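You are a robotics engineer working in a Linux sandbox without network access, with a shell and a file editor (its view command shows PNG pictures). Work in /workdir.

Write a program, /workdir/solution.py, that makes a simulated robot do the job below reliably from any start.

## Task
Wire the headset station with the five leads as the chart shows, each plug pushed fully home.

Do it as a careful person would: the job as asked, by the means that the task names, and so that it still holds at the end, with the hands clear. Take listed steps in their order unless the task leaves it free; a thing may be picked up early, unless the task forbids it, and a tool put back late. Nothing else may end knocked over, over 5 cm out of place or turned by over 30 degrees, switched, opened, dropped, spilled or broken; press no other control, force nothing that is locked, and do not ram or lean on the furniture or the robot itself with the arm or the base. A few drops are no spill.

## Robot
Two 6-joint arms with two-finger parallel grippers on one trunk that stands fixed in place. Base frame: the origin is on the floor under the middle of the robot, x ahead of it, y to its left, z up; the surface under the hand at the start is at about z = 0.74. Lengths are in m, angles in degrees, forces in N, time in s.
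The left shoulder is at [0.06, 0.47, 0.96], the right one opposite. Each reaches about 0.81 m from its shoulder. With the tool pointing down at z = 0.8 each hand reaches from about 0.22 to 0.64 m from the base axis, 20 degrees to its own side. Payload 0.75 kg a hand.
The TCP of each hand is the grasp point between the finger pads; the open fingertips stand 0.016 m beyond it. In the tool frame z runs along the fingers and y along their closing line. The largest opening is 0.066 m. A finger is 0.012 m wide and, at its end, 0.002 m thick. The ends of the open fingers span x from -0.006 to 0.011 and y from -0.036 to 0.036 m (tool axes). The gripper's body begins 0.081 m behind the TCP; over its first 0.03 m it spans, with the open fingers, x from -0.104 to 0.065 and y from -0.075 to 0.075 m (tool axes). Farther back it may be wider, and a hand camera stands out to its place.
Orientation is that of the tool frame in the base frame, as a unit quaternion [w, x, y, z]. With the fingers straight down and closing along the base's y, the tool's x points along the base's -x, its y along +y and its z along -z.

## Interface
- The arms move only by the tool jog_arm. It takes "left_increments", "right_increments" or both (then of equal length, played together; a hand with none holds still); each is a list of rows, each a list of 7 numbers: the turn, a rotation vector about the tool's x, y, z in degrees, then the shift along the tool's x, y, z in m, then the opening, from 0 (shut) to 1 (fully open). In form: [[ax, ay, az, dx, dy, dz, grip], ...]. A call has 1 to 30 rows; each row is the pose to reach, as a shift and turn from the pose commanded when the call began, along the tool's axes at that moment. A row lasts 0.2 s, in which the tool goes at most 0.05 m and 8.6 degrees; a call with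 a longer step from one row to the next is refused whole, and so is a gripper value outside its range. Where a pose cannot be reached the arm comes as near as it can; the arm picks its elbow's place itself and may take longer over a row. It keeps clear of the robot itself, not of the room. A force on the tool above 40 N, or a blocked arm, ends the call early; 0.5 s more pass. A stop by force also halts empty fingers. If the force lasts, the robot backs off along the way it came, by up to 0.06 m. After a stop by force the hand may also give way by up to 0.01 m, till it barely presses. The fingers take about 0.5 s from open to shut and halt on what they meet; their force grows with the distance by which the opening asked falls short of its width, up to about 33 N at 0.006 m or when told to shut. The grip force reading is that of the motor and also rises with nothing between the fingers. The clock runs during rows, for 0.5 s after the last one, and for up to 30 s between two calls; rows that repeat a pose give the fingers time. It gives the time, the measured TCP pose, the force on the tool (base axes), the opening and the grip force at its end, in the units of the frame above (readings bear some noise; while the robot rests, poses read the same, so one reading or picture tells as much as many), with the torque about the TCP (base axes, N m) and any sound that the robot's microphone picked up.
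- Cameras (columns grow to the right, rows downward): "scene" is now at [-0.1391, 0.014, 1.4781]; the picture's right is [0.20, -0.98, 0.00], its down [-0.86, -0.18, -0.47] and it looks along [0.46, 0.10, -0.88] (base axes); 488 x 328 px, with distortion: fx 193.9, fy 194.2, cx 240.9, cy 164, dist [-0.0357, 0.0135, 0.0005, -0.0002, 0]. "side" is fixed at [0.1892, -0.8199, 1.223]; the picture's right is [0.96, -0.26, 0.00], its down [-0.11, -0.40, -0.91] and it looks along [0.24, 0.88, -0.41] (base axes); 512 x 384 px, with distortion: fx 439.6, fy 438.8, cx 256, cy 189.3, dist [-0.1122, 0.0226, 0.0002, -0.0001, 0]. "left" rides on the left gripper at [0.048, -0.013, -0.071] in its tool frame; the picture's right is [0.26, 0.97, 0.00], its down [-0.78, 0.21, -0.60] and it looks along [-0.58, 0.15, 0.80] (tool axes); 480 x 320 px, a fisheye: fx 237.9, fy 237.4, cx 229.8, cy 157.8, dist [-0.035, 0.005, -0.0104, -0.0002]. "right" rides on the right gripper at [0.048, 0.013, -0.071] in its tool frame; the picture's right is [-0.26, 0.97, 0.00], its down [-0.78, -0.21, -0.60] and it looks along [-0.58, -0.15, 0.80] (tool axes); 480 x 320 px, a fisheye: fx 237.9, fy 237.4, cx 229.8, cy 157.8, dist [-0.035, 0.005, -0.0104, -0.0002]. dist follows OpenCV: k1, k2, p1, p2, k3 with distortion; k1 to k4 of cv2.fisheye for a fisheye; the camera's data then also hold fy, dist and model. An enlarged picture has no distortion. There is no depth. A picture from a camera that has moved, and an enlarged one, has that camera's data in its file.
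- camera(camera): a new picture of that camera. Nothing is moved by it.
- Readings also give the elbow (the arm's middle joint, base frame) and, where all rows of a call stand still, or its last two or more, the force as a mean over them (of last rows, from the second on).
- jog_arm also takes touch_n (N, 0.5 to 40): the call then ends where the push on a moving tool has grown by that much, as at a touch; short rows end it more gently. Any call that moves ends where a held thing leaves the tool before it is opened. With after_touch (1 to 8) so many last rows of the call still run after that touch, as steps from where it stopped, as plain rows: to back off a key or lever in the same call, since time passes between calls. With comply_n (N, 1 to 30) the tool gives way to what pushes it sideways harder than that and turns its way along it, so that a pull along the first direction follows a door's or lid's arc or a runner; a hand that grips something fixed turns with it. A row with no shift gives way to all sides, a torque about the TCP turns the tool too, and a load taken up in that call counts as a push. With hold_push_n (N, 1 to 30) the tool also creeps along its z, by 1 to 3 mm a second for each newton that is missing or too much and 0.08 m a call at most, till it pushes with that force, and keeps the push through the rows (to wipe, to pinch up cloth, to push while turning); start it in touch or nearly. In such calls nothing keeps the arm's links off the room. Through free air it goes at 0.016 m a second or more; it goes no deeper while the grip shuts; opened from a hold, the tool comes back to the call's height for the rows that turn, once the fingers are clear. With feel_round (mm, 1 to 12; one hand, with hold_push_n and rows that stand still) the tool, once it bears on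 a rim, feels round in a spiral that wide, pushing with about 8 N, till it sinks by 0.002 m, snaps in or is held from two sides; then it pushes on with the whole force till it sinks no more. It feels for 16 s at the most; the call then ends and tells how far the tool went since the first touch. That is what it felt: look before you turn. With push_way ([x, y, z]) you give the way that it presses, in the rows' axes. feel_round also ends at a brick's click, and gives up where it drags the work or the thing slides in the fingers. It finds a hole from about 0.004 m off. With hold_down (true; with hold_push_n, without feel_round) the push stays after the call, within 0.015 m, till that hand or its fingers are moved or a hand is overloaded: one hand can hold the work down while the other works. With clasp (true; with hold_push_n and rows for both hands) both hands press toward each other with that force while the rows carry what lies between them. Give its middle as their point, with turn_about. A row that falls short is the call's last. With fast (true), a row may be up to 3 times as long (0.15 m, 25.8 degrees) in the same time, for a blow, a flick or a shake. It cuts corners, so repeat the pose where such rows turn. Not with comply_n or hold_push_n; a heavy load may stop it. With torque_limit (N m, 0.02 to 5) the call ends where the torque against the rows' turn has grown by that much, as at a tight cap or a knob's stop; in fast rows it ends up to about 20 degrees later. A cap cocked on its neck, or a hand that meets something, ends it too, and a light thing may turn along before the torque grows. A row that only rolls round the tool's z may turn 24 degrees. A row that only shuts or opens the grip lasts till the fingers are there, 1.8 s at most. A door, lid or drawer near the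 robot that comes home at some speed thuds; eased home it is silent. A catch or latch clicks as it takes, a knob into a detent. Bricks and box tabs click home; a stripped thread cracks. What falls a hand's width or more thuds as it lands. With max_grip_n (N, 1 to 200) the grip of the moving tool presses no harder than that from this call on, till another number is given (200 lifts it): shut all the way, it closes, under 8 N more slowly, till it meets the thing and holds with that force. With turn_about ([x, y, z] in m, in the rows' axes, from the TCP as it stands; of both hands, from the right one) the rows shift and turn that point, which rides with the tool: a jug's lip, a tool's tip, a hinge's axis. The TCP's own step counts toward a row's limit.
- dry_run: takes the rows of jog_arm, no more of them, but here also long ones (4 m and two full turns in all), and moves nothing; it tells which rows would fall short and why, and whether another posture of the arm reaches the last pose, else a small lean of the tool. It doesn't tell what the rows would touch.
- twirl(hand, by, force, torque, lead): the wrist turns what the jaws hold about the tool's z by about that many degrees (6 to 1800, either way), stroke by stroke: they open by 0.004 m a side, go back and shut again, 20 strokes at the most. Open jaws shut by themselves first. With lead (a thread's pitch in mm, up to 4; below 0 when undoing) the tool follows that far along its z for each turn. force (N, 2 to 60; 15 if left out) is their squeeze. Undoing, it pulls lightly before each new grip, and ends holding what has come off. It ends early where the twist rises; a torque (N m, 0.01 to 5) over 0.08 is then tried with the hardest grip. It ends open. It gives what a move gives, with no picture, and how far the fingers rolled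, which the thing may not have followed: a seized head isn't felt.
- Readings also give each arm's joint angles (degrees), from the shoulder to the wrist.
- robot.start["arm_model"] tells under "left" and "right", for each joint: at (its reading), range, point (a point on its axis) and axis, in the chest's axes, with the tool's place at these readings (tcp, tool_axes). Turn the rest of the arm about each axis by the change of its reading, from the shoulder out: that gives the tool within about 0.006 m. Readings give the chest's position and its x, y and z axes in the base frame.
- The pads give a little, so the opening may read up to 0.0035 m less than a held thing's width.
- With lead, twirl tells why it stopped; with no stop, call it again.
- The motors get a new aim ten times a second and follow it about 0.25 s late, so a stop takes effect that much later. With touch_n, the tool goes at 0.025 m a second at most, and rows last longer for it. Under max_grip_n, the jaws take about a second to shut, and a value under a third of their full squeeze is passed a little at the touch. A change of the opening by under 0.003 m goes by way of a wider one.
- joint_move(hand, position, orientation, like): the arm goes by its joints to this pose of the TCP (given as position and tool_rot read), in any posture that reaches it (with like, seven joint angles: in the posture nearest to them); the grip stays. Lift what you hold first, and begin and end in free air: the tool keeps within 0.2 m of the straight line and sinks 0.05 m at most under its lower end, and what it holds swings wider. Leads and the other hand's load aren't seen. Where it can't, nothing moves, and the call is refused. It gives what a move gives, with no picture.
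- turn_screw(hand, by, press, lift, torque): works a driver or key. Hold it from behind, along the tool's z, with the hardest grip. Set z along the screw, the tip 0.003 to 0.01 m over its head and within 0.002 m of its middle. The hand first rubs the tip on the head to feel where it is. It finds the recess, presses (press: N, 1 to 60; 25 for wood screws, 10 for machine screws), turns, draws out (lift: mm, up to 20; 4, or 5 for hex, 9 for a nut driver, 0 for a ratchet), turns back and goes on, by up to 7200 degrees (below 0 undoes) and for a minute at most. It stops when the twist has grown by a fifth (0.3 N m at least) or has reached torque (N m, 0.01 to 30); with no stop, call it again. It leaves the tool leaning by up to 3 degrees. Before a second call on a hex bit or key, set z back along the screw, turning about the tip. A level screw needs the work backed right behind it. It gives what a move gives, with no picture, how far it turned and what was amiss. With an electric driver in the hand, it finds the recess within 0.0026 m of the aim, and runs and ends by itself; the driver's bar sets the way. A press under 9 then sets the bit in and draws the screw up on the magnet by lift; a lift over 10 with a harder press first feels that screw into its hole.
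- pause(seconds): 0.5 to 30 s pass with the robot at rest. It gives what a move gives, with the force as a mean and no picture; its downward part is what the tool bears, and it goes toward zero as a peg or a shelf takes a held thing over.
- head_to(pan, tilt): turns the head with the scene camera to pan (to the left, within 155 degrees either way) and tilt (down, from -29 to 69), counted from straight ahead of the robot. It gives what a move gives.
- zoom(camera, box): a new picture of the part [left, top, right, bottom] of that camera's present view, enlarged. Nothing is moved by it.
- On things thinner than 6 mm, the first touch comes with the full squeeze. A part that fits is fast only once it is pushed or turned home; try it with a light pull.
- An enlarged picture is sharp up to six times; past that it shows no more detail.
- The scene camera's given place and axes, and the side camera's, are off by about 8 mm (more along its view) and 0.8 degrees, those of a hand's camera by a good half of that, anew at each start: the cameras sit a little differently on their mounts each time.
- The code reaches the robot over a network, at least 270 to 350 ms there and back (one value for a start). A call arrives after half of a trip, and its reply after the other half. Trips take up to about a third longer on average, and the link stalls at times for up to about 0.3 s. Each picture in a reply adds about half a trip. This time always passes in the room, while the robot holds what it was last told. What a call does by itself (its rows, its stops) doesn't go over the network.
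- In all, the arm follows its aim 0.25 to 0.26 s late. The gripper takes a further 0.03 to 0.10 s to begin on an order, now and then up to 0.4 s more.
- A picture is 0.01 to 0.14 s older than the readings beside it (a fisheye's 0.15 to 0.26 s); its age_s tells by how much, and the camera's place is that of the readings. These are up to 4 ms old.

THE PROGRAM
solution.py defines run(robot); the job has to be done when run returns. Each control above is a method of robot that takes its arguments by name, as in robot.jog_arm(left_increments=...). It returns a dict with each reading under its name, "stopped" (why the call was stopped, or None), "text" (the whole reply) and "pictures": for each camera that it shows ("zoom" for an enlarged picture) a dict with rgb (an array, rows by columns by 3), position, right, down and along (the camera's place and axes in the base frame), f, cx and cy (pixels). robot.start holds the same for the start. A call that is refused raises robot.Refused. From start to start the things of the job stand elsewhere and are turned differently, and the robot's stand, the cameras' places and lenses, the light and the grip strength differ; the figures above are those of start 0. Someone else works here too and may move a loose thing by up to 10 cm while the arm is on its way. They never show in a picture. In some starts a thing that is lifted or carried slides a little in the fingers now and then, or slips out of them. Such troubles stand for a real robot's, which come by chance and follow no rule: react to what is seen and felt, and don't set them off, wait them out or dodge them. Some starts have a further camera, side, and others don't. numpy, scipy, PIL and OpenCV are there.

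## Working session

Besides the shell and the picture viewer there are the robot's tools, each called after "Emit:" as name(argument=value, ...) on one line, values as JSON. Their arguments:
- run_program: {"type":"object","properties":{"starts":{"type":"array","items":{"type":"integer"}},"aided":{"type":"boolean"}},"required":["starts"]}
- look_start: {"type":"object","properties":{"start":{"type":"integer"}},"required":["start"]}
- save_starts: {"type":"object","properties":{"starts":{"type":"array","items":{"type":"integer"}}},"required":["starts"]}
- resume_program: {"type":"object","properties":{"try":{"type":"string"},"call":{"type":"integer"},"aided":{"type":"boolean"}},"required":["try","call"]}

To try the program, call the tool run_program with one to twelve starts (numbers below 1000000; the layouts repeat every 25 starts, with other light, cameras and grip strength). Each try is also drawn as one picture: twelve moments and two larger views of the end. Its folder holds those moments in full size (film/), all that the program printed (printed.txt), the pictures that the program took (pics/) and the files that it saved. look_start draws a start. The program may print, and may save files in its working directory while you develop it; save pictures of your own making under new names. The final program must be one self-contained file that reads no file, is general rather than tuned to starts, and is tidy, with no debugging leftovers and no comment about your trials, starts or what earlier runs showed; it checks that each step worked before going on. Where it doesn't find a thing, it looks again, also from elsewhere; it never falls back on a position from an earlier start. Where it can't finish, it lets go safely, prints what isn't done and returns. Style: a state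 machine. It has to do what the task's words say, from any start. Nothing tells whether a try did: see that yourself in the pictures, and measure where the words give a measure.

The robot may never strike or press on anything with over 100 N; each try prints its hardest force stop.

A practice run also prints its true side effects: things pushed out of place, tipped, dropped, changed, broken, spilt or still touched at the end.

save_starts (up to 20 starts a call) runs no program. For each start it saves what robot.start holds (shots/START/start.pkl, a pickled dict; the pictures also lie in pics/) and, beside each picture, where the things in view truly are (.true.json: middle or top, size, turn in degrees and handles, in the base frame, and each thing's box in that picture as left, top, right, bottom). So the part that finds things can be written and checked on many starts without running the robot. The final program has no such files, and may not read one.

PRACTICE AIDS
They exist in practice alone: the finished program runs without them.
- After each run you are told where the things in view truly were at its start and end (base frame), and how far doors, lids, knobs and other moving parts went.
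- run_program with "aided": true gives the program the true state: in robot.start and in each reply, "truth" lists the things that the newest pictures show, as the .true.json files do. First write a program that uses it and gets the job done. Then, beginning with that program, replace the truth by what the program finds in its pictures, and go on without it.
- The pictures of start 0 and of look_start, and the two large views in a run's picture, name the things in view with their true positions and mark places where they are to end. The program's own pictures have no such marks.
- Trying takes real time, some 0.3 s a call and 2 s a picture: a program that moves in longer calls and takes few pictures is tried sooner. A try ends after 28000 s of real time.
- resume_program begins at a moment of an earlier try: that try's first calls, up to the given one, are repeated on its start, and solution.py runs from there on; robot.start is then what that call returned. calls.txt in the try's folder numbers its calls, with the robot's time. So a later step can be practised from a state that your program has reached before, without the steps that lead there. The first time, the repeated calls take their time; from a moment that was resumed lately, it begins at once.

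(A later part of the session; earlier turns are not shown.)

View /workdir/tmp/m.png

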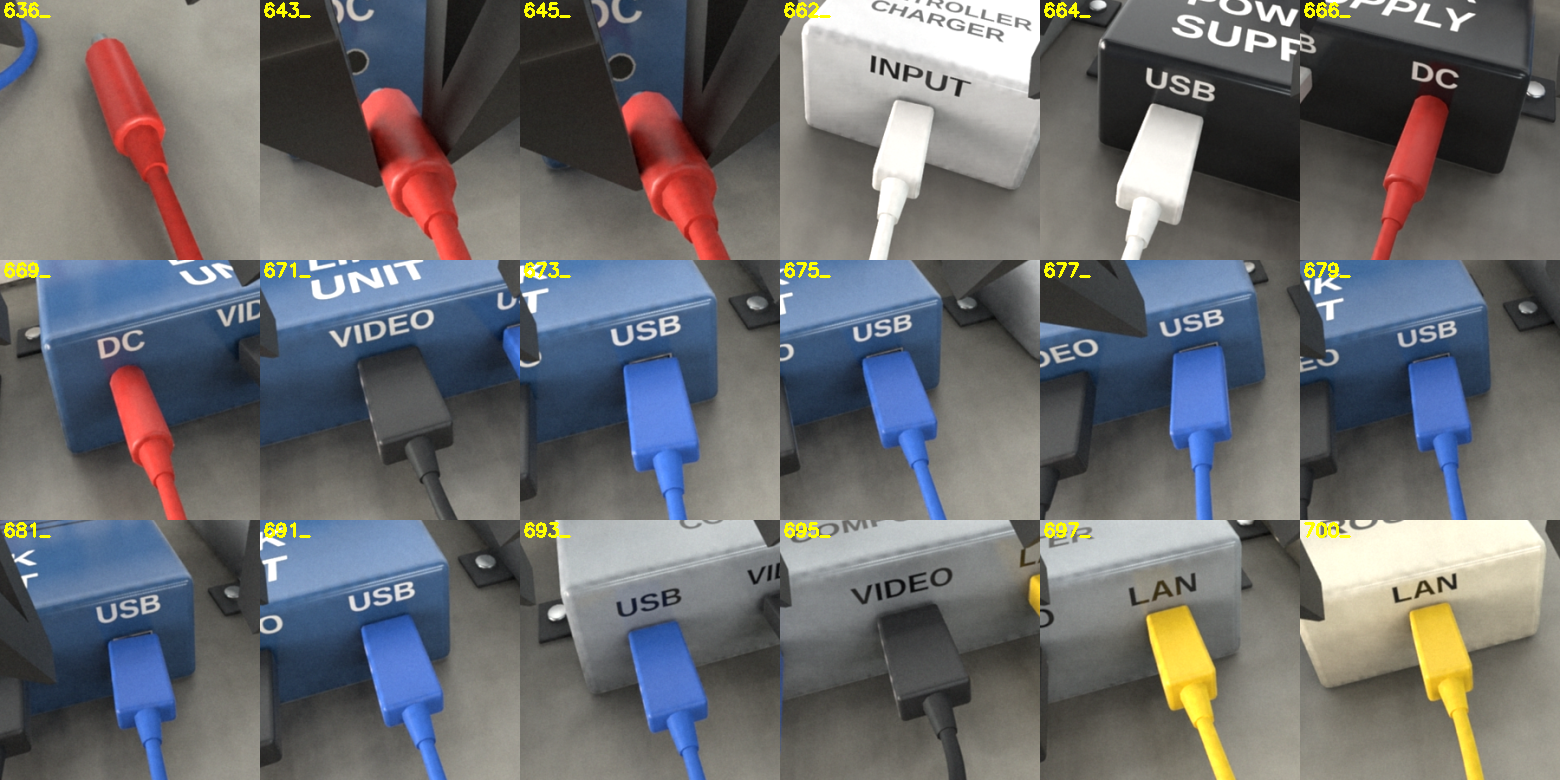

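```bash
cd /workdir && for d in runs/04[45]_start*; do if [ -s $d/printed.txt ]; then echo "== $d"; sort $d/printed.txt | uniq -c; fi; done; cmp solution.py tmp/solution_044.py && echo unchanged; sed -n '/^class Wiring/,$p' solution.py | head -120
```

```text
== runs/044_start213
      1 blue lead, link unit USB: the plug has swivelled in the fingers
== runs/044_start217
      2 white lead, power supply USB: the plug is no longer to be seen
== runs/044_start218
      1 blue lead, link unit USB: the plug is to be drawn out by its lead
== runs/044_start221
      1 black lead, mini computer VIDEO: the fingers don't get down beside the plug
== runs/044_start223
      3 red lead, link unit DC: the plug is to be drawn out by its lead
      3 red lead, power supply DC: the plug is to be drawn out by its lead
== runs/045_start225
      3 blue lead, link unit USB: the plug is to be drawn out by its lead
== runs/045_start227
      1 black lead, mini computer VIDEO: the fingers don't get down beside the plug
      1 black lead, mini computer VIDEO: the plug has swivelled in the fingers
== runs/045_start229
      1 black lead, link unit VIDEO: the plug is no longer to be seen
== runs/045_start232
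      1 blue lead, mini computer USB: the plug has come out of its socket
      1 red lead, link unit DC: the plug has swivelled in the fingers
      1 red lead, link unit DC: the plug is no longer to be seen
== runs/045_start234
      2 black lead, link unit VIDEO: the fingers don't get down beside the plug
== runs/045_start236
      1 blue lead, link unit USB: the fingers don't get down beside the plug
unchanged
class Wiring:
    def __init__(self, robot):
        self.robot = robot
        self.hands = {side: Hand(robot, side) for side in SIDE}
        self.head = self.station = self.planner = None
        self.setbacks = Counter()                 # for each socket
        self.relays = Counter()                   # for each socket: how often its plug was put down on the way
        self.evictions = Counter()                # and how often it has made way for another lead
        self.misses = Counter()                   # and how often in a row it could not be found or taken
        self.pressed = set()                      # sockets in which the plug has been pressed a second time
        self.begun = set()                        # colours
        self.searched = False                     # whether the latest views of the table are those of the hands
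        self.mirages = []                         # plugs that a hand has looked for in vain
        self.unchecked = set()                    # filled sockets that are yet to be looked at
        self.socket = self.lying = self.plan = None
        self.make_way = ()                        # the leads whose loops the plug is to be put clear of
        self.partings = PARTINGS                  # what is left of them
        self.step = None                          # by which the plug is to be moved, to part two leads
        self.held = None                          # the pose of the plug in the tool frame
        self.sighted = None                       # which hand has last measured which socket
        self.changes = self.pushes = 0            # of plan, and with the plug now held
        self.short = 0                            # by how many mm the plug in the socket falls short of home
        self.quiet = 0                            # how many sounds the hand had heard before its push
        self.faults = 0

    def run(self):
        state = self.calibrate
        while state is not None and self.faults < MOST_FAULTS + 2:
            try:
                state = state()
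            except (self.robot.Refused, ValueError, cv2.error) as fault:
                print(f"Fault in state {state.__name__}: {fault}")
                self.faults += 1
                state = self.recover
        for socket in CHART:
            if self.station is None or socket not in self.station.filled:
                print(f"Not done: {socket}.")

    # ----- helpers

    @property
    def hand(self):
        return self.hands[self.plan.hold.side]

    def park(self, *sides):
        for side in sides:
            hand = self.hands[side]
            if distance(hand.pose, parking(side)) > 0.03:
                hand.travel(parking(side), CRUISE, 0.045)

    def use(self, side):
        """One hand, with the other out of its way."""
        self.park(*(other for other in SIDE if other != side))
        return self.hands[side]

    def setback(self, what):
        self.setbacks[self.socket] += 1
        print(f"{self.socket}: {what}")

    def miss(self, what):
        self.setback(what)
        self.misses[self.socket] += 1

    def open_sockets(self, colour=None):
        return [socket for socket in CHART if socket not in self.station.filled and socket.device in self.station.found
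                and self.setbacks[socket] < PATIENCE and colour in (None, socket.colour)]

    def loose_plugs(self, colour):
        """For the open sockets of one lead, the plugs that the latest views of the table show for them."""
        def likeliest(plug):
            views = itertools.product(self.planner.tables, plug.shapes())
            return distinct([lying for table, shape in views for lying in table.plugs(colour, shape)
                             if all(lying.apart(mirage) > 12 * MM for mirage in self.mirages)])[:4]

        ends = self.open_sockets(colour)
        seen = {plug: likeliest(plug) for plug in {socket.plug for socket in ends}}
        pairings = [{socket: lying for socket, lying in zip(ends, choice) if lying}
                    for choice in itertools.product(*(seen[socket.plug] + [None] for socket in ends))]
        best = max((pairing for pairing in pairings if len(distinct(pairing.values())) == len(pairing)),
                   key=lambda pairing: sum(lying.score for lying in pairing.values()))
        return dict(zip(best, sorted(best.values(), key=lambda lying: -lying.middle[1]))) if len(seen) == 1 else best

    def open_colours(self):
        return [colour for colour in COLOURS if self.open_sockets(colour)]

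    def all_loose(self):
        return {socket: lying for colour in self.open_colours() for socket, lying in self.loose_plugs(colour).items()}

    def make_plan(self, socket, lying, picks, make_way, keep=None):
        """The best plan for a plug that lies there, or None. A plan to keep wins where it is nearly as good."""
        if self.step is not None:
            return self.planner.relay(lying.shape, picks, *self.planner.stepped(lying, self.step))
        plans = self.planner.plans(socket, lying, picks, make_way)
        for plan in plans:
            kept = keep is not None and (plan.hold.side, plan.spot is None) == (keep.hold.side, keep.spot is None)
            plan.cost += (plan.spot is not None) * (0.6 + self.relays[socket]) - 0.5 * kept
        return min(plans, key=lambda plan: plan.cost, default=None)

    def see_front(self, hand, device, port, sure, size):
        """Looks at a port and measures the front it is in. Returns the view and the fit, None if there is none."""
        front = self.station.fronts[device]
        view = hand.look(apply(front, [0, port.y * MM, 0.004]), size)
        seated = [inverse(view.pose) @ self.station.home(socket)
                  for socket in self.station.filled if socket.device == device]
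        with view.hiding([apply(home, box(*envelope(HDMI).T)) for home in seated], view.f / 60):
            fit = fit_face(view, device, port, inverse(view.pose) @ front, sure)
        if fit is not None:
            at_port = [0, port.y * MM, 0]
            self.station.shift(device, apply(hand.set_square(fit, front), at_port) - apply(front, at_port))
            view.pose = hand.pose @ hand.mount
        return view, fit

    def see_lying(self, shapes, size, within):
        """Measures the plug near where it is thought to lie. Returns what the view shows of the table, or None."""
        colour, thought = self.socket.colour, self.lying
        table = Tabletop(self.hand.look(thought.middle, size), self.station, 0.2)

        def rank(lying):
            return lying.score - 5 * lying.apart(thought) - 20 * max(lying.apart(thought) - within, 0)
```

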